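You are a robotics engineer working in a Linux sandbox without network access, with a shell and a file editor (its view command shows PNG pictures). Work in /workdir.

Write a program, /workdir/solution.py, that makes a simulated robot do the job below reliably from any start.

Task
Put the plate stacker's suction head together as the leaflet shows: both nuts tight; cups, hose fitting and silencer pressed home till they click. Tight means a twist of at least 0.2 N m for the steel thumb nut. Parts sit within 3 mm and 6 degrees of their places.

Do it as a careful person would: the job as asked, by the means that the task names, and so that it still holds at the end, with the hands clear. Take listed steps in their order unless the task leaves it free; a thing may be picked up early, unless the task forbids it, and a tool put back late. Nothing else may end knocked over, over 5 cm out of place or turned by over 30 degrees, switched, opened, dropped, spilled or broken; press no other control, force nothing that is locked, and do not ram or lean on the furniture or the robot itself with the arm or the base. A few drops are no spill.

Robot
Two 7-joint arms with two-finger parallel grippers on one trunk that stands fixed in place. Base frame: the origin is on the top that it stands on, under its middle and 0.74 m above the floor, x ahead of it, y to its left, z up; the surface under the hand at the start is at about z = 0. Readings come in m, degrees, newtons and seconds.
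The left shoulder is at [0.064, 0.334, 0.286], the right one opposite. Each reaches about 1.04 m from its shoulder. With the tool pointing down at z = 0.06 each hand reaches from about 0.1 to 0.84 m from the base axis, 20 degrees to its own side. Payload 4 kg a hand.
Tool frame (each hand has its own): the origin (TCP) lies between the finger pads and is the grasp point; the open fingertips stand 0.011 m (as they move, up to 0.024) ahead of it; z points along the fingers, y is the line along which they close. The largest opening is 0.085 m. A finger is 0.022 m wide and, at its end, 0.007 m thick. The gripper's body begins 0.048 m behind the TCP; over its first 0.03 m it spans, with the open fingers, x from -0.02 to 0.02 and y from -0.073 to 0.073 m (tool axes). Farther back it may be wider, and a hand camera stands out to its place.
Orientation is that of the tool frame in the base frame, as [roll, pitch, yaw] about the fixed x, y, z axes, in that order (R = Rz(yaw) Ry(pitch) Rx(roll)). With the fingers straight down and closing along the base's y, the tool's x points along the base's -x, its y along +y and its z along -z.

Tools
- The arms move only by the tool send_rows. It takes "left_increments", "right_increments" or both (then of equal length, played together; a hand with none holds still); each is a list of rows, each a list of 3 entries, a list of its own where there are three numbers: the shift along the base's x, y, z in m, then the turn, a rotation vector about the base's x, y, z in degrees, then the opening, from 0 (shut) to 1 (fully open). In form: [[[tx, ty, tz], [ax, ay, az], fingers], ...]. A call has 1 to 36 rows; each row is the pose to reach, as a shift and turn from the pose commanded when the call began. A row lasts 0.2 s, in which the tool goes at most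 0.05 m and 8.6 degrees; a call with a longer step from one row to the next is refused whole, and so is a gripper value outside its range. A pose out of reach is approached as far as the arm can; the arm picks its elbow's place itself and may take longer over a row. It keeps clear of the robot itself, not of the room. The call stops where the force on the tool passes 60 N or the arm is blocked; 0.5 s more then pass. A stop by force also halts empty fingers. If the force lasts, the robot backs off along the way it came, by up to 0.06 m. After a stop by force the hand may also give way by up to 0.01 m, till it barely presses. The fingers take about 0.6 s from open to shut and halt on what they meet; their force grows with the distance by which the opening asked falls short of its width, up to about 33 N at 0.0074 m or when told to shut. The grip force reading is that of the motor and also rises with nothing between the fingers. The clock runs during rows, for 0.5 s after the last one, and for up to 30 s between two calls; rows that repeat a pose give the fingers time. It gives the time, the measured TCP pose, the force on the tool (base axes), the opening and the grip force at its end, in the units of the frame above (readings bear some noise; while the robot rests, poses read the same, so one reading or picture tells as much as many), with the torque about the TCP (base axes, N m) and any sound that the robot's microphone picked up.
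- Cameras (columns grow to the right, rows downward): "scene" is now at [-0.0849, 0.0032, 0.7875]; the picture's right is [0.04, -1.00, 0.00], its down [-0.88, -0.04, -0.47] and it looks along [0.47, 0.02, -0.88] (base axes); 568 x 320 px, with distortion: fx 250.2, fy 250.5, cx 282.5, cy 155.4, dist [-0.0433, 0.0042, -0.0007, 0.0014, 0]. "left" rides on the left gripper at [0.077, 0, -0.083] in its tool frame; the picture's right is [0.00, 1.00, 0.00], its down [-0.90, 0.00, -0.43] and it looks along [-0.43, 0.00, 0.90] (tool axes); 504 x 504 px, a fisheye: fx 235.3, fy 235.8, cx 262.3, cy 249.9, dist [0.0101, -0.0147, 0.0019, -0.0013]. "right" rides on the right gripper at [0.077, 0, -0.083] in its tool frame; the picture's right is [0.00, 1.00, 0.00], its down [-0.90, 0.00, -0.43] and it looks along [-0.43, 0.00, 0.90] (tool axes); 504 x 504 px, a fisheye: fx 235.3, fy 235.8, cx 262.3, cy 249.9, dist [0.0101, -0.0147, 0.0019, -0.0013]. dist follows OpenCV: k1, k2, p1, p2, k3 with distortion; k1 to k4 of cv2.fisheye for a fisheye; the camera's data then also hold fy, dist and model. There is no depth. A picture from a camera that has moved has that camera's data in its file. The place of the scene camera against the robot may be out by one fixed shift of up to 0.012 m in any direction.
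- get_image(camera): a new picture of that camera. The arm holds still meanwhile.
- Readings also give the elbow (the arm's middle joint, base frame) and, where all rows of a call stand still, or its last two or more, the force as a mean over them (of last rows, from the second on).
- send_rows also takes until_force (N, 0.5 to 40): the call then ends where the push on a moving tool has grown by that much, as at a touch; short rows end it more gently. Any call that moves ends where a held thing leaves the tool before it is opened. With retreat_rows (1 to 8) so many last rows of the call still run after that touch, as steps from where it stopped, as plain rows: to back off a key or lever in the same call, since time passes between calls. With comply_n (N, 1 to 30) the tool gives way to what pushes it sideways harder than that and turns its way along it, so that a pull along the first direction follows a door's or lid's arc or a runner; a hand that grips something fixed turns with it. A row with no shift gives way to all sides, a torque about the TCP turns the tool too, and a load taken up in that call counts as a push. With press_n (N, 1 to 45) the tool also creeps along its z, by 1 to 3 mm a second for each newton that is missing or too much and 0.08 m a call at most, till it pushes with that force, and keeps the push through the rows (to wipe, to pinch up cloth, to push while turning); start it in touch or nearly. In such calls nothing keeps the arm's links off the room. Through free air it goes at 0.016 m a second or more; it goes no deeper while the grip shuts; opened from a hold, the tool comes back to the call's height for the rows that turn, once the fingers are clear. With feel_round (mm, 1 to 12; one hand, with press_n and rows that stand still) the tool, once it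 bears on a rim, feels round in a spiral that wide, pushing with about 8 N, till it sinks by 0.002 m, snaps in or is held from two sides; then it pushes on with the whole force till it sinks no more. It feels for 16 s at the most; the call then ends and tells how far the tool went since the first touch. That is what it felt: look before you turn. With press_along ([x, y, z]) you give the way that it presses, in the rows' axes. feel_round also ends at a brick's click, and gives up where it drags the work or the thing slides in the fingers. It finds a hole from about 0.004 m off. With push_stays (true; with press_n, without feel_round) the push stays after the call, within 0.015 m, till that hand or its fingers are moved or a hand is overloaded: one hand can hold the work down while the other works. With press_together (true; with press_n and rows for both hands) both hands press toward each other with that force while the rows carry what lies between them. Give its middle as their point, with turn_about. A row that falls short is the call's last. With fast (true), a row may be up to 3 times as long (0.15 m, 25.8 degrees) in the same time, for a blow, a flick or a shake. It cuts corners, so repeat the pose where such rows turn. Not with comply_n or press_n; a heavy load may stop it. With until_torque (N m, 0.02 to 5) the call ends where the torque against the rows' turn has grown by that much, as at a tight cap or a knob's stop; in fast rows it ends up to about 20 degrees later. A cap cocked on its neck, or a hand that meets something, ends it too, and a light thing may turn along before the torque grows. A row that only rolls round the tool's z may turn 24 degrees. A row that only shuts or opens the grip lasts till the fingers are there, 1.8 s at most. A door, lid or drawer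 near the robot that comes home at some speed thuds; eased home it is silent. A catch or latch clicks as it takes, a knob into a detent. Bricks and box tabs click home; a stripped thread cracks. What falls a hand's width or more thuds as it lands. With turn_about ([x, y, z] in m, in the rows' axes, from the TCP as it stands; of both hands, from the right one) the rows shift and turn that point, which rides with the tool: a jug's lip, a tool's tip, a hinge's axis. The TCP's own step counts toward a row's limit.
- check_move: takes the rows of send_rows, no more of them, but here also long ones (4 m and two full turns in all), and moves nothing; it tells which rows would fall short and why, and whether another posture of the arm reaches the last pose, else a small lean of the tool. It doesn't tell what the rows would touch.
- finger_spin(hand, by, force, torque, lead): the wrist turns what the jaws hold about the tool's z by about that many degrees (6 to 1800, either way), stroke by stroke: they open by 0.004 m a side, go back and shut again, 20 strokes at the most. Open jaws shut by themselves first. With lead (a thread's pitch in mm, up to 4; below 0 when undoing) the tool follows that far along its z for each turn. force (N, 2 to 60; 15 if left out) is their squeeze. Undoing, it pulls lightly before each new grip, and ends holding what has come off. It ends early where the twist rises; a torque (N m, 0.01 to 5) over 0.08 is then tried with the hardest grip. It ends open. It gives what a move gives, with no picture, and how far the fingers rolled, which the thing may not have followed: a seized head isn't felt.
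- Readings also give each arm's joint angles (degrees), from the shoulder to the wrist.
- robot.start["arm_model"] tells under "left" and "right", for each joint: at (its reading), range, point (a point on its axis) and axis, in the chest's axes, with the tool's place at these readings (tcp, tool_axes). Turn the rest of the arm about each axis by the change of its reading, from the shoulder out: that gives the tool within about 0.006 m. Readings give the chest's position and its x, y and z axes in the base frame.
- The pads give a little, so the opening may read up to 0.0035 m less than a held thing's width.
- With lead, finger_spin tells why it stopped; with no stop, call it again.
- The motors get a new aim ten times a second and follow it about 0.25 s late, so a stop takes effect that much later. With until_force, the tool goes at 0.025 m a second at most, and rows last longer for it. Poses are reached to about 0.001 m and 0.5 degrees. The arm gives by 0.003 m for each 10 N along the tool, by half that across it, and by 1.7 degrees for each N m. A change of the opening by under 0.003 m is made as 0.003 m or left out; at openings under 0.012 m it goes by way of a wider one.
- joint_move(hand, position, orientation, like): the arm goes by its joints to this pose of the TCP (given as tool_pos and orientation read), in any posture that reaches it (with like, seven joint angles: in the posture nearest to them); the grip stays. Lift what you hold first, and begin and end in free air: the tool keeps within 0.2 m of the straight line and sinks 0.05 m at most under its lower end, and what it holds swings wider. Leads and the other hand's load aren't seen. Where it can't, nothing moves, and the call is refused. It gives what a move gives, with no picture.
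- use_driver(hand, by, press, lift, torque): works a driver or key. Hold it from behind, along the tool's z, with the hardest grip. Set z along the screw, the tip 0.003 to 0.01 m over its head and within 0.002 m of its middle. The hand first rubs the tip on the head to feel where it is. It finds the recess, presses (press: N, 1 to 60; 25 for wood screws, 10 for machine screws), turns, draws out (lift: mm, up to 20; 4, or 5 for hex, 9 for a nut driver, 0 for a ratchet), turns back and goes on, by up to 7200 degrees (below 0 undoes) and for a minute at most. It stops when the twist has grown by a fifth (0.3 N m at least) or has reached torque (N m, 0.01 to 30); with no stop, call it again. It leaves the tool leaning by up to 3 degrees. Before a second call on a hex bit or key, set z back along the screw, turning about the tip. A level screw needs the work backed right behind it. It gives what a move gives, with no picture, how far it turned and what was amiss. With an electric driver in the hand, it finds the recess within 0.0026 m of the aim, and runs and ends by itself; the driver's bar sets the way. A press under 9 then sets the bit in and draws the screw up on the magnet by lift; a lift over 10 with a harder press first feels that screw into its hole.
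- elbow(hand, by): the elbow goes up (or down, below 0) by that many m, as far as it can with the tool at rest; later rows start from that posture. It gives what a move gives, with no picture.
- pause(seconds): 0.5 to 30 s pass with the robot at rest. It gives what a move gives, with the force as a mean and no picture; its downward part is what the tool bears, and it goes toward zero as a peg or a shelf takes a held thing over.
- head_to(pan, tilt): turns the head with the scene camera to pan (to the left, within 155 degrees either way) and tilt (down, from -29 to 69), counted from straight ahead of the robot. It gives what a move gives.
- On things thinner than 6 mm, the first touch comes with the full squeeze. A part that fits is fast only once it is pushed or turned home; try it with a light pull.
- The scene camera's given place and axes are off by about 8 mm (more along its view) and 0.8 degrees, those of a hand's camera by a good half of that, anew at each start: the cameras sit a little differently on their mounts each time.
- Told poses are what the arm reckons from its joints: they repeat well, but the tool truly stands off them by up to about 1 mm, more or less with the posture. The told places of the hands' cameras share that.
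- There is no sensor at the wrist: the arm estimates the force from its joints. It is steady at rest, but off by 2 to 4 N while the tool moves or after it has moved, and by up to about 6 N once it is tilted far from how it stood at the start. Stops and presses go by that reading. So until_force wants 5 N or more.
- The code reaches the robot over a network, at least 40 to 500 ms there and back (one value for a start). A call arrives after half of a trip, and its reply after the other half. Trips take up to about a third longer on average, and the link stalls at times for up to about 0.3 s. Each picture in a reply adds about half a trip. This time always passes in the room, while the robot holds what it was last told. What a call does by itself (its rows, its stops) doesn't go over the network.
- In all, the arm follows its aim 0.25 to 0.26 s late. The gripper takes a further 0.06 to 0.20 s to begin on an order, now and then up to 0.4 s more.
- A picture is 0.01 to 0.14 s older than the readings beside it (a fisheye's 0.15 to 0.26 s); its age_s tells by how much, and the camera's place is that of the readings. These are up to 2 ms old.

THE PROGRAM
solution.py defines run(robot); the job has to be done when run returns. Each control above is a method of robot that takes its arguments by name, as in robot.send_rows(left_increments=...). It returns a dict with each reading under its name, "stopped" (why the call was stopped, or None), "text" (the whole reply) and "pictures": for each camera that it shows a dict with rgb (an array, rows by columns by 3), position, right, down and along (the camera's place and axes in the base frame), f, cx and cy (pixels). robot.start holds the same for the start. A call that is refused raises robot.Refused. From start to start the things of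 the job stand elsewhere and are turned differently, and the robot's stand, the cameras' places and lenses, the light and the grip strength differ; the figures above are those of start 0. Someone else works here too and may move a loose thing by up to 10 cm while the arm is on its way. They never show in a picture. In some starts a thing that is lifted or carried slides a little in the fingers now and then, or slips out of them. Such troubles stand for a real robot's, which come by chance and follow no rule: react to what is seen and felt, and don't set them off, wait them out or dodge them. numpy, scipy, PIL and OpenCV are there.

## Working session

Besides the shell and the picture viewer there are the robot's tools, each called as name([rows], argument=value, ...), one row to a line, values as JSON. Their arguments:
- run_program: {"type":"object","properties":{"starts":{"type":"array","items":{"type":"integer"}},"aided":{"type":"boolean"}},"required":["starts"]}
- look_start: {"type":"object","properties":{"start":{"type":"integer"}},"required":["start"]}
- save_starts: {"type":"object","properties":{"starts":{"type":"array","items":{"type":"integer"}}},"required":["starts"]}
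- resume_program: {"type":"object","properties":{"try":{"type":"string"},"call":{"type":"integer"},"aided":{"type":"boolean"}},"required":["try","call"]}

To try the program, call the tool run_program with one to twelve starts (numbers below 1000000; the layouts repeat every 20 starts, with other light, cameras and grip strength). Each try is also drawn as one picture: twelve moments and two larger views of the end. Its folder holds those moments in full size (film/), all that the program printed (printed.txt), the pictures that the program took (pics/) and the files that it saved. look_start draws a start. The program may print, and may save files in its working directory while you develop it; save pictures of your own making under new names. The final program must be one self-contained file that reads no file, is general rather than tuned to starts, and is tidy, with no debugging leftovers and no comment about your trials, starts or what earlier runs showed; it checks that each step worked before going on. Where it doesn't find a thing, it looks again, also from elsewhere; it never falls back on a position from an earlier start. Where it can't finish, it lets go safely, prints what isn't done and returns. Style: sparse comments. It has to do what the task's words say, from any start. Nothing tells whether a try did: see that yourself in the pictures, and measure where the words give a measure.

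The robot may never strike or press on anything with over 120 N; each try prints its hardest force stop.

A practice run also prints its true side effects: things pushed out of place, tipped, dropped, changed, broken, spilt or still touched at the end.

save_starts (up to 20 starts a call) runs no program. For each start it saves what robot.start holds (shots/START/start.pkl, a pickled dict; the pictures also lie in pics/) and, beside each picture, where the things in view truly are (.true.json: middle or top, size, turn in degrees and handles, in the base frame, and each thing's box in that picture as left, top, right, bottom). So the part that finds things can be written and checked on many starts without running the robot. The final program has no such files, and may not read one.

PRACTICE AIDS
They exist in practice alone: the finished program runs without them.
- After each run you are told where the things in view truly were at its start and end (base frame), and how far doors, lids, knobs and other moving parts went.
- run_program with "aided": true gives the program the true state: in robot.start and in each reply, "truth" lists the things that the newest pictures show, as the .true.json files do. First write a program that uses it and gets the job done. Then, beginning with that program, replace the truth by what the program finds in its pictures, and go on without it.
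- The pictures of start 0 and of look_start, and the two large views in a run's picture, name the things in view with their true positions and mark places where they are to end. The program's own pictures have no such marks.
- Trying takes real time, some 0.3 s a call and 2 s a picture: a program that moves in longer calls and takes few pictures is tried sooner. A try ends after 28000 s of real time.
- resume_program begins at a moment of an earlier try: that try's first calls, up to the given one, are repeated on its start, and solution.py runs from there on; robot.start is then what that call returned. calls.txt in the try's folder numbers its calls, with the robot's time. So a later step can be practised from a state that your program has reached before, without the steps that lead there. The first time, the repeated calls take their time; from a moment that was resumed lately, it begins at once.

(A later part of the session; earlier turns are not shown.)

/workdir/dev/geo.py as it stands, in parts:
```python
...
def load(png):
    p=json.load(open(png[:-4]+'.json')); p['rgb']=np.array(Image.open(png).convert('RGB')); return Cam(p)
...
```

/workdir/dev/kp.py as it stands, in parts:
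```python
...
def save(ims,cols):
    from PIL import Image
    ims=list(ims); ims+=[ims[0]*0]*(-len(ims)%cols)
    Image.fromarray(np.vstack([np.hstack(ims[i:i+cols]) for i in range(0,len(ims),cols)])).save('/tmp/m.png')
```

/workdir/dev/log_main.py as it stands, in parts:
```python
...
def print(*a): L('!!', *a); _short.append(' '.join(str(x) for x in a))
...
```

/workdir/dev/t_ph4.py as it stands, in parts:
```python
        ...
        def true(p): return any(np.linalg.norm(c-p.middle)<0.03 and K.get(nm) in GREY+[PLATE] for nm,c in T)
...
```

View /tmp/m.png

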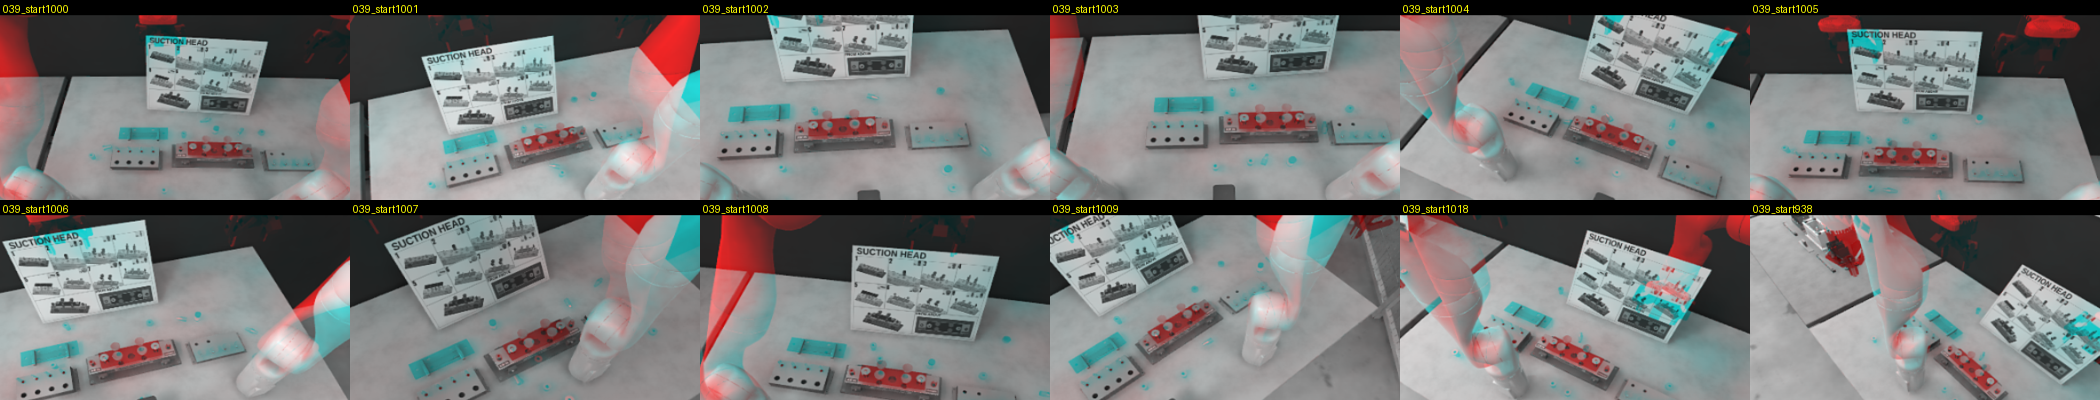

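View /workdir/runs/039_start1018/film.png

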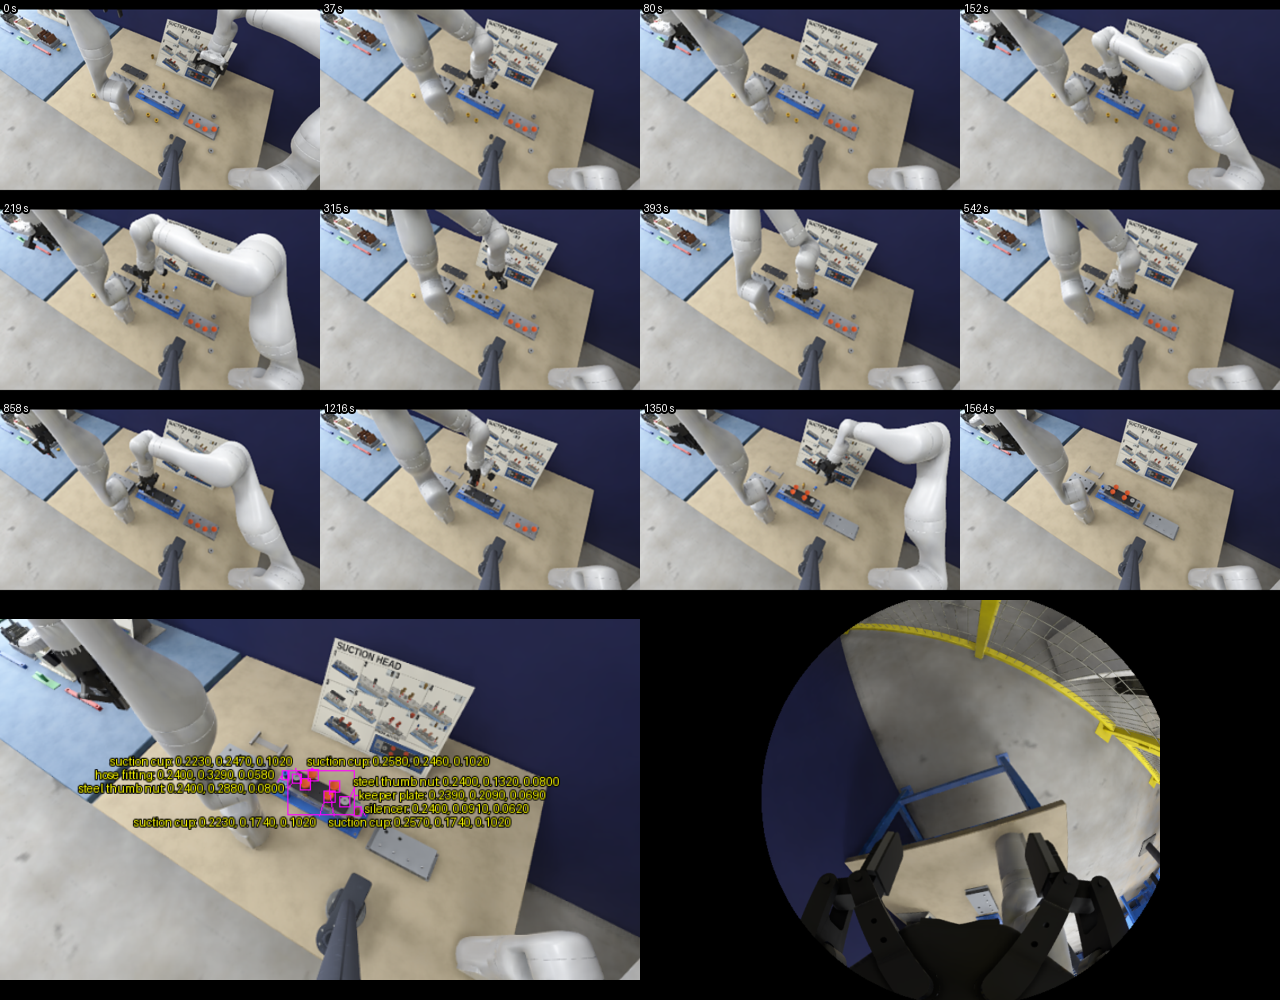

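```bash
cd /workdir && cat src/h_planner.py; grep -n "PLATE" src/*.py | grep -v "^src/[hi]_" | head -40
```

```text
# ---------------------------------------------------------------- choosing how to take a part and set it down

HOVER = 0.05


class Stance:
    """One way to have the tool at a part: the part's pose, the tool's, the opening, and the posture above it."""

    def __init__(self, part, tool, opening, cost):
        self.part, self.tool, self.opening, self.cost, self.q = part, tool, opening, cost, None


class Plan:
    """Its aim is to seat the part, to stage it on the table or to drag it; onward is the cost of what remains."""

    def __init__(self, aim, arm, grasp, pick, place):
        self.aim, self.arm, self.grasp, self.pick, self.place, self.onward = aim, arm, grasp, pick, place, 20.0
        self.cost = grasp.cost + pick.cost + place.cost + 0.4 * arm.parked


def rolled(kind, pose):
    """The poses that a part's symmetry makes equal; on a lying part some have their y axis level."""
    if kind is not PLATE:
        y = unit(np.cross(EZ, pose.axis)) if abs(pose.axis[2]) < 0.97 else unit(np.cross(pose.axis, EX))
        pose = Pose(pose.p, np.column_stack([np.cross(y, pose.axis), y, pose.axis]))
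    return [pose * Pose(R=about_z(roll)) for roll in kind.rolls]


def verticals(poses):
    return np.array([np.r_[pose.R[2], pose.p[2]] for pose in poses]).reshape(-1, 4)


def leanings(ups, grasp):
    """The cost of the hand's lean for each of the part's verticals; inf where it leans too far or meets the table."""
    _, y, z = (ups[:, :3] @ grasp.tool.R).T
    low = (ups[:, :3] @ grasp.corners.T).min(1) + ups[:, 3]
    return np.where((z < -0.45) & (np.abs(y) < 0.3) & (low > 0.0009), 1.5 * (1 + z) + 4 * np.abs(y), np.inf)


def free_stances(grasp, poses, shapes, margins=(0.0,), shift=None):
    """Those of the part's poses at which the hand, open by a margin, can come down from above and go on by shift."""
    leans = leanings(verticals(poses), grasp)
    pairs, best = [(poses[i], poses[i] * grasp.tool) for i in np.flatnonzero(np.isfinite(leans))], {}
    way = [rise * EZ for rise in (0, 0.006, 0.016, 0.03, HOVER)]
    way += [] if shift is None else [*np.linspace(0.2 * shift, shift, 5), shift + 0.02 * EZ, shift + HOVER * EZ]
    for rank, margin in enumerate(margins if pairs else ()):
        opening = min(0.085, grasp.width + 2 * margin)
        local, radii = gripper_spheres(opening)
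        p, R = stack([tool for _, tool in pairs])
        points = spread_out(local, p, R)
        raised = [s for s in shapes if s.skin != TABLE]
        gaps = np.array([clearance(raised, points + offset, radii + 0.003 * (radii > 0.01), 0.012) for offset in way])
        for i in np.flatnonzero((gaps.min(0) > 0.0009) & ((points[..., 2] - radii).min(1) > 0.0007)):
            cost = 1.5 * (1 - min(gaps[1:, i].min() / 0.007, 1)) ** 2 + 0.4 * rank + leans[np.isfinite(leans)][i]
            if i not in best or cost < best[i].cost:
                best[i] = Stance(*pairs[i], opening, cost)
    return list(best.values())


def best_stance(cell, arm, stances, rise, near=None):
    if not stances:
        return None
    p, R = stack([s.tool for s in stances])
    local, radii = gripper_spheres(stances[0].opening)
    points = spread_out(local[radii > 0], p, R)
    columns = [a.column() for a in cell.arms] + [cell.other(arm).upright()]
    gaps = np.minimum(*(clearance(columns, points + up * EZ, radii[radii > 0]) for up in (0, rise)))
    q, cost = cell.postures(arm, [s.tool for s in stances], (rise / 2, rise), near)
    cost = np.where(gaps > 0.004, cost + [s.cost for s in stances] + 30 * (0.03 - gaps), np.inf)
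    for failed in cell.failed:
        cost += 1.5 * (np.linalg.norm(p - failed.p, axis=1) < 0.03) * ((R * failed.R).sum((1, 2)) > 2.7)
    i = cost.argmin()
    if not np.isfinite(cost[i]):
        return None
    chosen = Stance(stances[i].part, stances[i].tool, stances[i].opening, cost[i])
    chosen.q = q[i]
    return chosen


def best_hand(cell, stances):
    options = [(arm, stance) for arm in cell.arms for stance in [best_stance(cell, arm, stances, HOVER)] if stance]
    return min(options, key=lambda option: option[1].cost + option[0].parked, default=(None, None))


def free_spots(cell, part, toward):
    """Places on the table with room around them, the handiest first and well apart from each other."""
    room = part.kind.size + 0.06
    spots = cell.station(grid(0.45, 0.025))
    shapes = [s for s in cell.scenery([part]) if s.skin != TABLE] + [arm.column() for arm in cell.arms]
    gaps = clearance(shapes, spots[:, None] + 0.008 * EZ, enough=room)
    reach = np.array([np.abs(np.linalg.norm((spots - arm.chain.foot)[:, :2], axis=1) - 0.45) for arm in cell.arms])
    cost = 8 * (room - gaps) + np.maximum(reach - 0.12, 0).sum(0) + 0.5 * np.linalg.norm(spots - toward, axis=1)
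    cost[(gaps < room - 0.04) | (TABLE_TOP.distance(cell.station.local(spots) - 0.05 * EZ) > -0.049)] = np.inf
    while np.isfinite(cost.min()):
        spot = spots[cost.argmin()]
        cost[np.linalg.norm(spots - spot, axis=1) < 0.1] = np.inf
        yield spot


class Planner:
    """Ways to bring one part somewhere with one hand, from where it is or from any of the given poses."""

    def __init__(self, cell, part, poses=None):
        self.cell, self.part, self.kind, self.shapes = cell, part, part.kind, cell.scenery([part])
        self.starts = [start for pose in poses or [part.grounded] for start in rolled(part.kind, pose)]
        self.holds, self.picks = self.kind.staging_grasps(), functools.cache(self.picks)

    def picks(self, grasp):
        stances = free_stances(grasp, self.starts, self.shapes, (0.007, 0.004, 0.002))
        return [(arm, pick) for arm in self.cell.arms for pick in [best_stance(self.cell, arm, stances, HOVER)] if pick]

    def plan(self, aim, choices, goals, rise=HOVER):
        """The cheapest way to one of the goals, coming down from rise above it, with a few of each list of grasps."""
        ends, least, plans = [pose for goal in goals for pose in rolled(self.kind, goal)], {}, []
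        sides = verticals(self.starts), verticals(ends)
        for grasps in choices:
            costs = ((g, g.cost + sum(leanings(ups, g).min(initial=np.inf) for ups in sides)) for g in grasps)
            least.update(itertools.islice((entry for entry in costs if np.isfinite(entry[1])), 0, 5, 2))
        for grasp in sorted(least, key=least.get):
            if len(plans) > 9 or any(plan.cost < least[grasp] + 0.8 for plan in plans):
                break
            poses = [pose.shifted(grasp.short * EZ) for pose in ends]
            places = free_stances(grasp, poses, self.shapes, (0.003,)) if self.picks(grasp) else []
            for arm, pick in self.picks(grasp) if places else ():
                place = best_stance(self.cell, arm, places, rise, pick.q)
                plans += [Plan(aim, arm, grasp, pick, place)] if place else []
        return min(plans, key=lambda plan: plan.cost, default=None)

    def seating(self, seat):
        return self.plan('seat', self.kind.seating_grasps(), [self.cell.station * seat.pose], seat.rise)

    def setting_down(self, goals):
        return self.plan('stage', self.holds, goals)

    def staging(self, seat):
        """A plan that sets the part down on the table as it is best seated from, or else best turned from."""
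        spots = list(itertools.islice(free_spots(self.cell, self.part, self.cell.station(seat.pose.p)), 7))
        plans, (upright, lying) = [], self.kind.steady_rests()
        topples = self.part.pose.axis[2] < -0.7 and self.kind is not NUT
        let_go = [self.kind.tipped(rest) for rest in lying] if topples else lying
        for rests, goals in ((upright, upright), (lying, let_go)):
            anyhow = self.setting_down([goal.shifted(spot) for goal in goals for spot in spots[:3]])
            for spot in spots if anyhow else ():
                there = Planner(self.cell, self.part, [rest.shifted(spot) for rest in rests])
                onward = there.seating(seat)
                if not onward and rests is lying:
                    onward = there.setting_down([rest.shifted(spot) for rest in upright])
                if not onward:
                    continue
                i = np.argmax([rest.axis @ onward.pick.part.axis for rest in rests])
                plan = self.setting_down([goals[i].shifted(spot)])
                if plan:
                    plan.onward = onward.cost + 4 * (onward.aim == 'stage')
                    plans.append(plan)
                    if plan.onward < 4 or len(plans) > 2:
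                        return min(plans, key=lambda plan: plan.onward + 0.5 * plan.cost)
        if not anyhow and self.part.pose.axis[2] < -0.95:
            anyhow = self.setting_down([self.kind.resting(frame_of(-EZ)).shifted(spot) for spot in spots[:2]])
        return min(plans, key=lambda plan: plan.onward + 0.5 * plan.cost, default=anyhow)

    def graspable(self, shift):
        poses = [start.shifted(shift) for start in self.starts]
        return any(free_stances(grasps[0], poses, self.shapes, (0.006,)) for grasps in self.holds if grasps)

    def ways_out(self):
        """Level shifts that keep the part off everything, first those that leave the fingers room around it."""
        points = self.part.surface(0.005)
        shapes = [s for s in self.shapes if top_of(s) > points[:, 2].min() + 0.003]
        shapes += [arm.column() for arm in self.cell.arms]
        shifts = np.array([far * about_z(yaw) @ EX for far in (0.02, 0.04, 0.065, 0.1) for yaw in range(0, 360, 15)])
        gaps = np.array([clearance(shapes, points + k / 10 * shifts[:, None], enough=0.05) for k in range(11)])
        ends = self.cell.station.local(self.part.middle + shifts) * (1, 1, 0) - 0.04 * EZ
        free = (gaps.min(0) > min(gaps[0, 0], 0) - 0.001) & (TABLE_TOP.distance(ends) < -0.039)
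        ways = [shifts[i] for i in np.argsort(0.1 * np.linalg.norm(shifts, axis=1) - gaps[-1]) if free[i]]
        return [*itertools.islice(filter(self.graspable, ways), 8), *ways[:12]]

    def dragging(self):
        """A plan that draws the part into the open with the shut fingertips on its top."""
        body, axis, heights = self.part.shapes(), self.part.pose.axis, self.kind.length * np.array([0.4, 0.5, 0.6])
        up = axis * np.sign(axis[2]) if abs(axis[2]) > 0.8 else unit(EZ - axis[2] * axis)
        above = self.part.pose(heights[:, None] * EZ) + up
        tops = {tuple(np.round(p - (min(s.hit(p, -up) for s in body) - 0.0012) * up, 4)) for p in above}
        poses = [Pose(top, frame_of(up) @ about_z(yaw)) for top in tops for yaw in range(0, 360, 15)]
        for shift, tilt in itertools.product(self.ways_out(), (0, 25, -25, 45)):
            grasp = Grasp(tool_at(attitude(0, tilt), 0.0, 0.0, 11 * np.sign(tilt), 0), 0.0)
            stances = free_stances(grasp, [s.part for s in free_stances(grasp, poses, body)], self.shapes, shift=shift)
            for stance in stances:
                stance.cost += 100 * np.linalg.norm(np.cross(stance.part.p - self.part.middle, up))
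            arm, pick = best_hand(self.cell, stances)
            if pick:
                place = Stance(self.part.pose.shifted(shift), pick.tool.shifted(shift), 0.0, 0.0)
                return Plan('drag', arm, grasp, pick, place)
        return None

    def freeing(self, seat):
        """A plan that stages a hemmed-in part with whichever of all the grasps has room, right up to the leaflet."""
        close, points = Planner(self.cell, self.part), self.part.surface(0.004)
        close.shapes = [Shape(s.pose, s.half, PAPER, pad=min(s.distance(points).min() + s.pad, 0))
                        if s.skin == PAPER else s for s in self.shapes]
        close.holds = [[g for g in gs if free_stances(g, self.starts, close.shapes, (0.002,))] for gs in self.holds]
        return close.staging(seat)

    def best(self, seat):
        """Straight to the seat where that is handy. For a hemmed-in part the last two ways take turns."""
        direct = self.seating(seat)
        staged = None if direct and direct.cost < 5.5 and not self.part.askew else self.staging(seat)
        if direct and not (staged and (self.part.askew or staged.onward + 1.2 < direct.cost)):
            return direct
        if self.cell.failures(self.part) % 2:
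            return staged or self.dragging() or self.freeing(seat)
        return staged or self.freeing(seat) or self.dragging()
src/c_shapes.py:128:PLATE_SEAT = 0.067
src/c_shapes.py:129:PLATE_TOP = 0.073
src/c_shapes.py:135:PLATE_REST = Pose((0.1, 0.26, 0.012), about_z(90))
src/c_shapes.py:138:PLATE_SHADOW = block((68, 132), (200, 320), (-1, 0.1), STEEL)
src/c_shapes.py:153:      for x, y in STUDS for top, radius in ((PLATE_SEAT, 0.008), (STUD_TOP, 0.004))],
src/e2_parts.py:168:PLATE = Plate()
src/e2_parts.py:169:STOCK = {FILTER: 1, BUSH: 4, STEM: 4, PLATE: 1, NUT: 2, CUP: 4, FITTING: 1, SILENCER: 1}
src/e2_parts.py:171:ALIKE = {kind: kinds for kinds in ([BUSH, SILENCER], GREY, [CUP], [FITTING], [PLATE]) for kind in kinds}
src/e3_sight.py:215:        shifts = grid(0.07, 0.005) if kind is PLATE else grid(0.014, 0.002)
src/e3_sight.py:216:        for rest, z in itertools.product(kind.rests(), floors + [PLATE_REST.p[2]] * (kind is PLATE)):
src/e3_sight.py:268:    limit = np.radians(40 if kind is PLATE else 180)
src/e3_sight.py:278:        turns = grid(1, 1, (-1, 0, 1) if kind is PLATE else (0,)) * np.radians(turned) * (0.5 if kind is PLATE else 1)
src/e3_sight.py:290:        level = abs(part.pose.axis[2]) > 0.99 and part.kind is not PLATE
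src/e3_sight.py:291:        turns = np.radians(yaws[:1 if level else 3]) * (0.3 if part.kind is PLATE else 1)
src/e3_sight.py:316:    return kinds + [PLATE] * int(area > 0.0016 and shares[[STEEL, DARK]].sum() > 0.7)
src/e3_sight.py:358:    part = Part(PLATE, match_outline(view, pose, PLATE.edges(EZ), shifts, range(-14, 15, 2)), True)
src/g_cell.py:275:        self.plate = Part(PLATE, self.station * PLATE_REST, True)
src/g_cell.py:278:        self.shadow = [PLATE_SHADOW.placed(self.station)]
```

```bash
cd /workdir && cat src/i_steps.py; ls runs/039_start1018; ls runs/039_start1018/pics | head -20
```

```text
# ---------------------------------------------------------------- the steps of the leaflet

class Seat:
    """Where a part goes, in the station's frame.

    Its foot passes the height rim, comes to rest at stop when it is lowered, and is at home at foot.
    """

    def __init__(self, kind, place, rim, foot, stop=None):
        self.kind, self.home = kind, Pose((*place, foot), about_z(90))
        self.pose = Pose((*place, stop or foot), about_z(90))
        self.depth = rim - self.pose.p[2]
        self.rise = self.depth + 0.03


SEATS = [
    Seat(FILTER, (0, 0), BAR_TOP, 0.028),
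    *[Seat(BUSH, place, BAR_TOP, 0.029) for place in BORES],
    *[Seat(STEM, place, 0.061, 0.035) for place in BORES],
    Seat(PLATE, (0, 0), STEM_TOP, PLATE_SEAT),
    *[Seat(NUT, place, STUD_TOP, PLATE_TOP, 0.08) for place in STUDS],
    *[Seat(CUP, place, STEM_TOP, 0.091) for place in BORES],
    Seat(FITTING, AIR_IN, BAR_TOP, 0.0395),
    Seat(SILENCER, EXHAUST, BAR_TOP, 0.0395),
]
CLICKING = (CUP, FITTING, SILENCER)
PITCH = 1.25
TWIST, LEAST_TWIST = 0.45, 0.35
PLAY = 0.0035
TRIES, SEARCHES = 20, 4
PROBES = sorted(((1.4 * (a + b % 2 / 2) * MM, 1.2 * b * MM) for a in range(-4, 5) for b in range(-2, 3)),
                key=lambda probe: np.hypot(probe[0] / 2, probe[1]))[1:25]


class Job(Cell):
    """Takes the parts to their seats one by one, and sorts out what goes wrong on the way."""

    def __init__(self, robot):
        super().__init__(robot)
        self.taken_at, self.attempt, self.doubt = None, Pose(), False

    def begin(self):
        for lift in (0.0, 0.025, 0.05):
            try:
                return self.survey(lift)
            except Trouble as trouble:
                print(f'survey: {trouble}')
                self.recover()
        raise Trouble('the station could not be measured')

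    def fit(self, seat):
        near, searches = self.station(seat.pose.p), 0
        self.failed, self.cleared, self.doubt = [], [], False
        if seat.kind is PLATE:
            self.plate.fixed, self.shadow = False, []
        for _ in range(TRIES):
            try:
                plan = self.approach(seat, near)
                near = plan.place.part.p
                if plan.aim == 'drag':
                    self.drag(plan)
                    continue
                self.grip(plan, seat.kind)
                if plan.aim == 'seat':
                    return self.insert(plan, seat)
                self.set_down(plan.arm, plan.place)
                self.doubt = False
            except Trouble as trouble:
                print(f'{seat.kind.name}: {trouble}')
                searches += isinstance(trouble, Missing)
                if searches == SEARCHES:
                    break
                self.failed.append(self.attempt)
                near = next((arm.pose.p for arm in self.arms if not arm.parked), near)
                self.recover()
                if self.dropped_in(seat, near):
                    return None
        raise Trouble(f'the {seat.kind.name} could not be fitted')

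    def recover(self):
        """Lifts the hand clear and puts back what it still holds."""
        self.views = []
        for arm in self.arms:
            with contextlib.suppress(Trouble):
                if not arm.parked:
                    arm.rise(0.04)
                if arm.held:
                    self.set_down(arm, self.taken_at)
            with contextlib.suppress(Trouble):
                if arm.held:
                    arm.descend(arm.goal.shifted(-arm.goal.p[2] * EZ), 6)
                    self.release(arm, arm.width + 0.008 + 2 * arm.held.kind.give)

    def dropped_in(self, seat, near):
        """Looks over the place of a mishap; where the part is in its seat all the same, it is finished there."""
        part = Part(seat.kind, self.station * seat.home, True)
        view = np.linalg.norm((near - part.middle)[:2]) < 0.06 and self.look_at(part.pose.p, 0.22)
        for z in np.arange(0, seat.pose.p[2] - seat.home.p[2] + 0.001, 0.0035) if view else ():
            if shows_at(view, Part(seat.kind, part.pose.shifted(z * EZ)), self.scenery(self.loose())):
                self.parts = [p for p in self.parts if p.fixed or np.linalg.norm((p.middle - part.middle)[:2]) > 0.012]
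                try:
                    if seat.kind is NUT:
                        self.retighten(part, z)
                    self.push_home(part)
                    return True
                except Trouble as trouble:
                    print(f'{seat.kind.name}: {trouble}')
                    self.recover()
                    break
        beneath = Part(FILTER, self.station * SEATS[0].home)
        if view and seat.kind is PLATE and not shows_at(view, beneath, self.fixtures):
            self.parts += list(filter(self.is_new, perched(view, self.station, self.scenery())))
        self.scan(seat.kind, near * (1, 1, 0), 0.25)
        return False

    def choose(self, seat, near):
        """A part for the seat and a plan for it. One that does not stand as it should is examined first."""
        self.attempt = Pose()
        for part in self.candidates(seat.kind, near):
            self.attempt = Pose(part.middle)
            plan = (part.sure or part.upright and not self.failed) and Planner(self, part).best(seat)
            if not plan and not part.racked:
                part = self.examine(part)
                plan = part and part.kind is seat.kind and Planner(self, part).best(seat)
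            if plan:
                return plan, part
        raise Missing('none was found that can be taken')

    def measured(self, kind, place):
        part = min(self.loose(kind), key=lambda part: np.linalg.norm(part.middle - place), default=None)
        if not part or np.linalg.norm(part.middle - place) > 0.025:
            raise Trouble('it is not where it was seen')
        others = [other for other in self.loose() if other is not part]
        if measure(self.views, part, others, self.scenery([part])) < 0.25:
            self.parts.remove(part)
            raise Trouble('it does not show from close by')
        part.askew |= self.doubt
        return part

    def hover(self, arm, stance):
        self.attempt = stance.tool
        if not arm.held and arm.width > stance.opening + 0.003:
            arm.set_width(stance.opening)
        self.travel(arm, stance.q)
        if not arm.held and arm.width < stance.opening - 0.001:
            arm.set_width(stance.opening)

    def approach(self, seat, near):
        """Goes over a part, measures it from close by and plans anew."""
        plan, part = self.choose(seat, near)
        for _ in range(3):
            arm = plan.arm
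            self.hover(arm, plan.pick)
            self.observe(self.look(arm))
            part = self.measured(seat.kind, part.middle)
            plan = Planner(self, part).best(seat)
            if not plan:
                self.parts.remove(part)
                raise Trouble('there is no way to take it')
            if plan.arm is arm and np.abs(plan.pick.q - arm.q).max() < 0.6:
                break
        self.hover(plan.arm, plan.pick)
        self.parts.remove(part)
        return plan

    def drag(self, plan):
        arm, start, end = plan.arm, plan.pick.tool, plan.place.tool
        arm.line(start.shifted(0.03 * EZ), 0.012)
        if abs(arm.descend(start.shifted(-0.007 * EZ)) - 0.005) > 0.004:
            raise Trouble('the fingertips did not meet its top')
        end = Pose(np.r_[end.p[:2], arm.pose.p[2] - 0.0015], end.R)
        arm.line(end.shifted((start.p - end.p) * (1, 1, 0)))
        arm.line(end, 0.004, until_force=25)
        arm.rise(HOVER)
        self.views = []
        self.failed.append(start)

    def close_on(self, arm, stance, grasp, kind):
        if arm.descend(stance.tool, 10) > 0.002:
            raise Trouble('the fingers met something on the way down')
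        arm.line(stance.tool, hold=1)
        arm.set_width(0)
        if not -0.003 < grasp.width - arm.width < min(grasp.width / 4, 0.007) + 0.002 + kind.give:
            arm.set_width(stance.opening)
            raise Trouble('the fingers did not close on it')

    def grip(self, plan, kind):
        arm = plan.arm
        arm.line(plan.pick.tool.shifted(0.03 * EZ), 0.012)
        self.close_on(arm, plan.pick, plan.grasp, kind)
        arm.held, self.taken_at = Part(kind, plan.grasp.tool.inv()), plan.pick
        arm.rise(HOVER)

    def release(self, arm, opening):
        arm.held = None
        arm.set_width(opening)
        arm.rise(HOVER)

    def set_down(self, arm, stance):
        part = Part(arm.held.kind, stance.tool * arm.held.pose)
        part.sure = arm.held.sure or part.kind is STEM and part.upright
        self.hover(arm, stance)
        arm.line(stance.tool.shifted(0.03 * EZ), 0.012)
        arm.descend(stance.tool.shifted(-0.002 * EZ), 6)
        self.release(arm, stance.opening)
        self.parts.append(part)
        self.views = []

    def insert(self, plan, seat):
        arm, kind, short = plan.arm, seat.kind, plan.grasp.short
        self.hover(arm, plan.place)
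        view = self.look(arm)
        view.robot += [shape.placed(arm.pose) for shape in arm.held.shapes()]
        tool = plan.place.tool.shifted(bar_offset(view, self.station, self.scenery()))
        arm.snapped = False
        left = self.lower(arm, tool, seat.depth - short)
        for force in (12, 18, 24, 30) if kind in CLICKING and not short else ():
            if not arm.snapped:
                arm.press(force)
        if kind is NUT:
            self.tighten(arm)
        self.release(arm, plan.place.opening)
        part = Part(kind, self.station * seat.home, True)
        seen = shows_at(self.look(arm), part, self.scenery())
        if seen and (arm.snapped if kind in CLICKING else left < PLAY):
            part.fixed = True
            self.parts.append(part)
        else:
            self.push_home(part, arm.snapped)

    def lower(self, arm, tool, depth):
        """Lowers the held part, trying a little aside where it bears early. Returns what is left of the way."""
        kind, across = arm.held.kind, unit(tool.R[:, 1] * (1, 1, 0))
        beyond = 0.0055 if kind is NUT else 0.002
        spot = centre = tool.shifted(-beyond * EZ)
        arm.line(tool.shifted((depth + 0.012) * EZ), 0.01, hold=1)
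        left, lowest, probes = arm.descend(spot) - beyond, depth, PROBES
        while left > PLAY and not arm.snapped and (kind is PLATE or depth - left < 0.008):
            if left < lowest - 0.004:
                centre, lowest, probes = spot, left, PROBES
            arm.rise(0.003 if probes else depth)
            if not probes:
                self.doubt = True
                raise Trouble('it did not go in')
            (a, b), *probes = probes
            spot = centre.shifted(a * np.cross(across, EZ) + b * across)
            arm.line(Pose(np.r_[spot.p[:2], arm.goal.p[2]], tool.R), hold=1)
            left = arm.descend(spot, step=0.0015) - beyond
        if left < -PLAY:
            arm.rise(depth + 0.01)
            arm.held = Part(kind, arm.held.pose * Pose(kind.length * EZ, DOWN), True)
            raise Trouble('it is upside down and finds no thread')
        return 0.0 if arm.snapped else left

    def tighten(self, arm):
        """Spins the nut down till the twist has risen twice running; a grip that skids is asked for a little less."""
        place, rises, twist = arm.pose.p - 0.001 * EZ, 0, TWIST
        arm.held = None
        for _ in range(12):
            reply = arm.call('finger_spin', None, hand=arm.side, by=720, lead=PITCH, torque=twist)
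            rises, rolled_by = rises + 1 if 'twist' in str(reply['stopped']) else 0, abs(reply['fingers rolled'])
            arm.set_width(NUT.width + 0.012)
            if rises == 2:
                return
            if not rises and rolled_by < 700:
                twist = max(twist - 0.05, LEAST_TWIST)
            place[2] = max(PLATE_TOP + 0.0055 + fingertip(NUT.width), place[2] - rolled_by / 360 * PITCH * MM)
            arm.line(Pose(place, turn(np.cross(arm.pose.axis, -EZ)) @ arm.pose.R), 0.004)
        raise Trouble('it does not get tight')

    def retighten(self, part, height):
        """Tries a nut on its stud with a light pull and tightens it; one that comes up is listed as loose."""
        grasp = Grasp(tool_at(attitude(), 0.006, NUT.width, 0, 0), NUT.width)
        arm, stance = self.over(part, grasp, 0.006)
        self.close_on(arm, stance, grasp, NUT)
        holds = arm.line(stance.tool.shifted(0.007 * EZ), 0.001, until_force=10)['stopped']
        arm.descend(stance.tool)
        if not holds:
            self.release(arm, stance.opening)
            part.pose, self.doubt = part.pose.shifted(height * EZ), True
            self.parts.append(part)
            raise Trouble('it is not on the thread')
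        self.tighten(arm)
        arm.rise(HOVER)

    def over(self, part, grasp, margin):
        """Brings a hand close over a part in its seat."""
        arm, stance = best_hand(self, free_stances(grasp, rolled(part.kind, part.pose), self.scenery(), (margin,)))
        if not stance:
            raise Trouble('its top is out of reach')
        self.hover(arm, stance)
        arm.line(stance.tool.shifted(0.03 * EZ), 0.012)
        return arm, stance

    def push_home(self, part, clicked=False):
        """Presses on the top of a part in its seat with the shut fingers, and feels whether it is at its height."""
        arm, stance = self.over(part, Grasp(tool_at(attitude(), part.kind.length, 0.0, 0, 0), 0.0), 0.0)
        arm.snapped = clicked or part.kind not in CLICKING
        height = arm.descend(stance.tool.shifted(-0.006 * EZ)) - 0.006
        for force in (14, 22, 30, 38):
            if -PLAY < height and (not arm.snapped or height > 0.002 and force < 20):
                arm.press(force)
                height = arm.pose.p[2] - stance.tool.p[2]
        arm.rise(HOVER + max(0.0, -height))
        if height < -PLAY:
            raise Trouble('it is not in its seat')
        self.parts.append(part)
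        if height > 0.0025 or not arm.snapped and height > 0.0008:
            part.pose = part.pose.shifted(height * EZ)
            raise Trouble('it does not go home')
        part.fixed = True


def run(robot):
    job, left = Job(robot), list(SEATS)
    try:
        job.begin()
        while left:
            job.fit(left[0])
            left.pop(0)
    except Exception as trouble:
        print(f'Stopped: {trouble}.')
        job.recover()
    for arm in job.arms:
        with contextlib.suppress(Trouble):
            job.park(arm)
    print('Not done: ' + ', '.join(seat.kind.name for seat in left) + '.' if left else 'The suction head is assembled.')
calls.txt
film
film.png
pics
printed.txt
solution.py
000_left.json
000_left.png
000_right.json
000_right.png
000_scene.json
000_scene.png
009_scene.json
009_scene.png
015_left.json
015_left.png
019_left.json
019_left.png
023_left.json
023_left.png
027_left.json
027_left.png
038_right.json
038_right.png
042_right.json
042_right.png
```

```bash
cd /workdir && sed -n '/^class Plate/,/^FILTER/p' src/e2_parts.py; grep -n "rolls" src/*.py; ls shots | head -3; ls shots/0/pics 2>/dev/null; python - <<'EOF'
import json,glob
for f in sorted(glob.glob('/workdir/shots/*/pics/*.true.json'))[:3]+glob.glob('/workdir/start0/pics/*.json'):
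    d=json.load(open(f))
    s=json.dumps(d)
    if 'keeper' in s:
        for t in (d if isinstance(d,list) else d.get('things',d.get('truth',[]))):
            if 'keeper' in json.dumps(t): print(f,t)
EOF
```

```text
class Plate(Kind):
    rolls = (0, 180)

    def __init__(self):
        super().__init__('keeper plate', [(28, 0, STEEL), (28, 6, STEEL)], zone=(0, 6), width=56, sunk=-8, tilts=(0,))
        self.body = self.core = [block((-94, 94), (-28, 28), (0, 6), DARK)]
        self.pieces = np.array([block((x, x + 47), (-28, 28), (0, 6)).surface(1) for x in range(-94, 94, 47)])
        self.sections = self.sections * len(self.pieces)

    def rests(self):
        return [Pose(R=about_z(yaw)) for yaw in range(0, 180, 5)]

    @functools.cache
    def staging_grasps(self):
        def grasp(x, depth):
            tool = tool_at(attitude(), self.length / 2, self.width, x, depth)
            return Grasp(tool, self.width, abs(x) / 100 + 1 - depth / 2)
        return [[grasp(x, depth) for depth in (2, 1, 0)] for x in range(-75, 76, 25)]

    def edges(self, eye):
        top = self.length * (eye[2] > 0)
        holes = [circle((y, x, top), r, 18) for places, r in ((BORES, 0.00575), (STUDS, 0.0045)) for x, y in places]
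        return joined(rectangle(0.094, 0.028, top, 0.004) + holes)


FILTER = Kind('dust filter', [(9.5, 0, DARK), (11, 2, DARK), (11, 4, PLEATS), (11, 28, DARK), (11, 38, DARK)],
src/b_kinematics.py:61:        """Joint angles of shape (poses, variants, 7) for a set of upper-arm rolls and both wrist flips."""
src/e2_parts.py:30:    rolls = range(0, 360, 15)
src/e2_parts.py:129:    rolls = (0, 180)
src/h_planner.py:28:    return [pose * Pose(R=about_z(roll)) for roll in kind.rolls]
0
1
10
000_left.json
000_left.png
000_left.true.json
000_right.json
000_right.png
000_right.true.json
000_scene.json
000_scene.png
000_scene.true.json
/workdir/shots/0/pics/000_left.true.json {'name': 'keeper plate', 'centre': [0.39, 0.12, 0.015], 'size': [0.188, 0.056, 0.006], 'yaw': -90.0, 'tilt': 0, 'foot_top_z': [0.012, 0.018], 'box': [282, 132, 381, 169]}
/workdir/shots/0/pics/000_right.true.json {'name': 'keeper plate', 'centre': [0.39, 0.12, 0.015], 'size': [0.188, 0.056, 0.006], 'yaw': -90.0, 'tilt': 0, 'foot_top_z': [0.012, 0.018], 'box': [480, 165, 522, 202]}
/workdir/shots/0/pics/000_scene.true.json {'name': 'keeper plate', 'centre': [0.39, 0.12, 0.015], 'size': [0.188, 0.056, 0.006], 'yaw': -90.0, 'tilt': 0, 'foot_top_z': [0.012, 0.018], 'box': [228, 131, 281, 146]}
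```

```bash
cd /workdir && python - <<'EOF'
import glob,json,numpy as np
from PIL import Image
# hand pictures of start 1018 nearest above the plate's rest and at the end
out=[]
for run,c in (('039_start1018',(0.34,0.47)),('039_start1018',(0.24,0.21)),('039_start1006',(0.34,0.27)),('039_start1006',(0.24,0.01))):
    fs=sorted(glob.glob(f'runs/{run}/pics/*_left.json')+glob.glob(f'runs/{run}/pics/*_right.json'),key=lambda f:int(f.split('/')[-1].split('_')[0]))
    near=[f for f in fs if np.linalg.norm(np.array(json.load(open(f))['position'][:2])-c)<0.09]
    if c[0]>0.3: f=min(near,key=lambda f:json.load(open(f))['position'][2])
    else:
        n=len(near); f=near[int(n*0.66)]
    print(f); out.append(np.array(Image.open(f[:-4]+'png').convert('RGB').resize((756,756),Image.LANCZOS)))
Image.fromarray(np.vstack([np.hstack(out[:2]),np.hstack(out[2:])])).save('/tmp/pl.png')
EOF
```

```text
runs/039_start1018/pics/538_left.json
runs/039_start1018/pics/258_left.json
runs/039_start1006/pics/465_left.json
runs/039_start1006/pics/241_right.json
```

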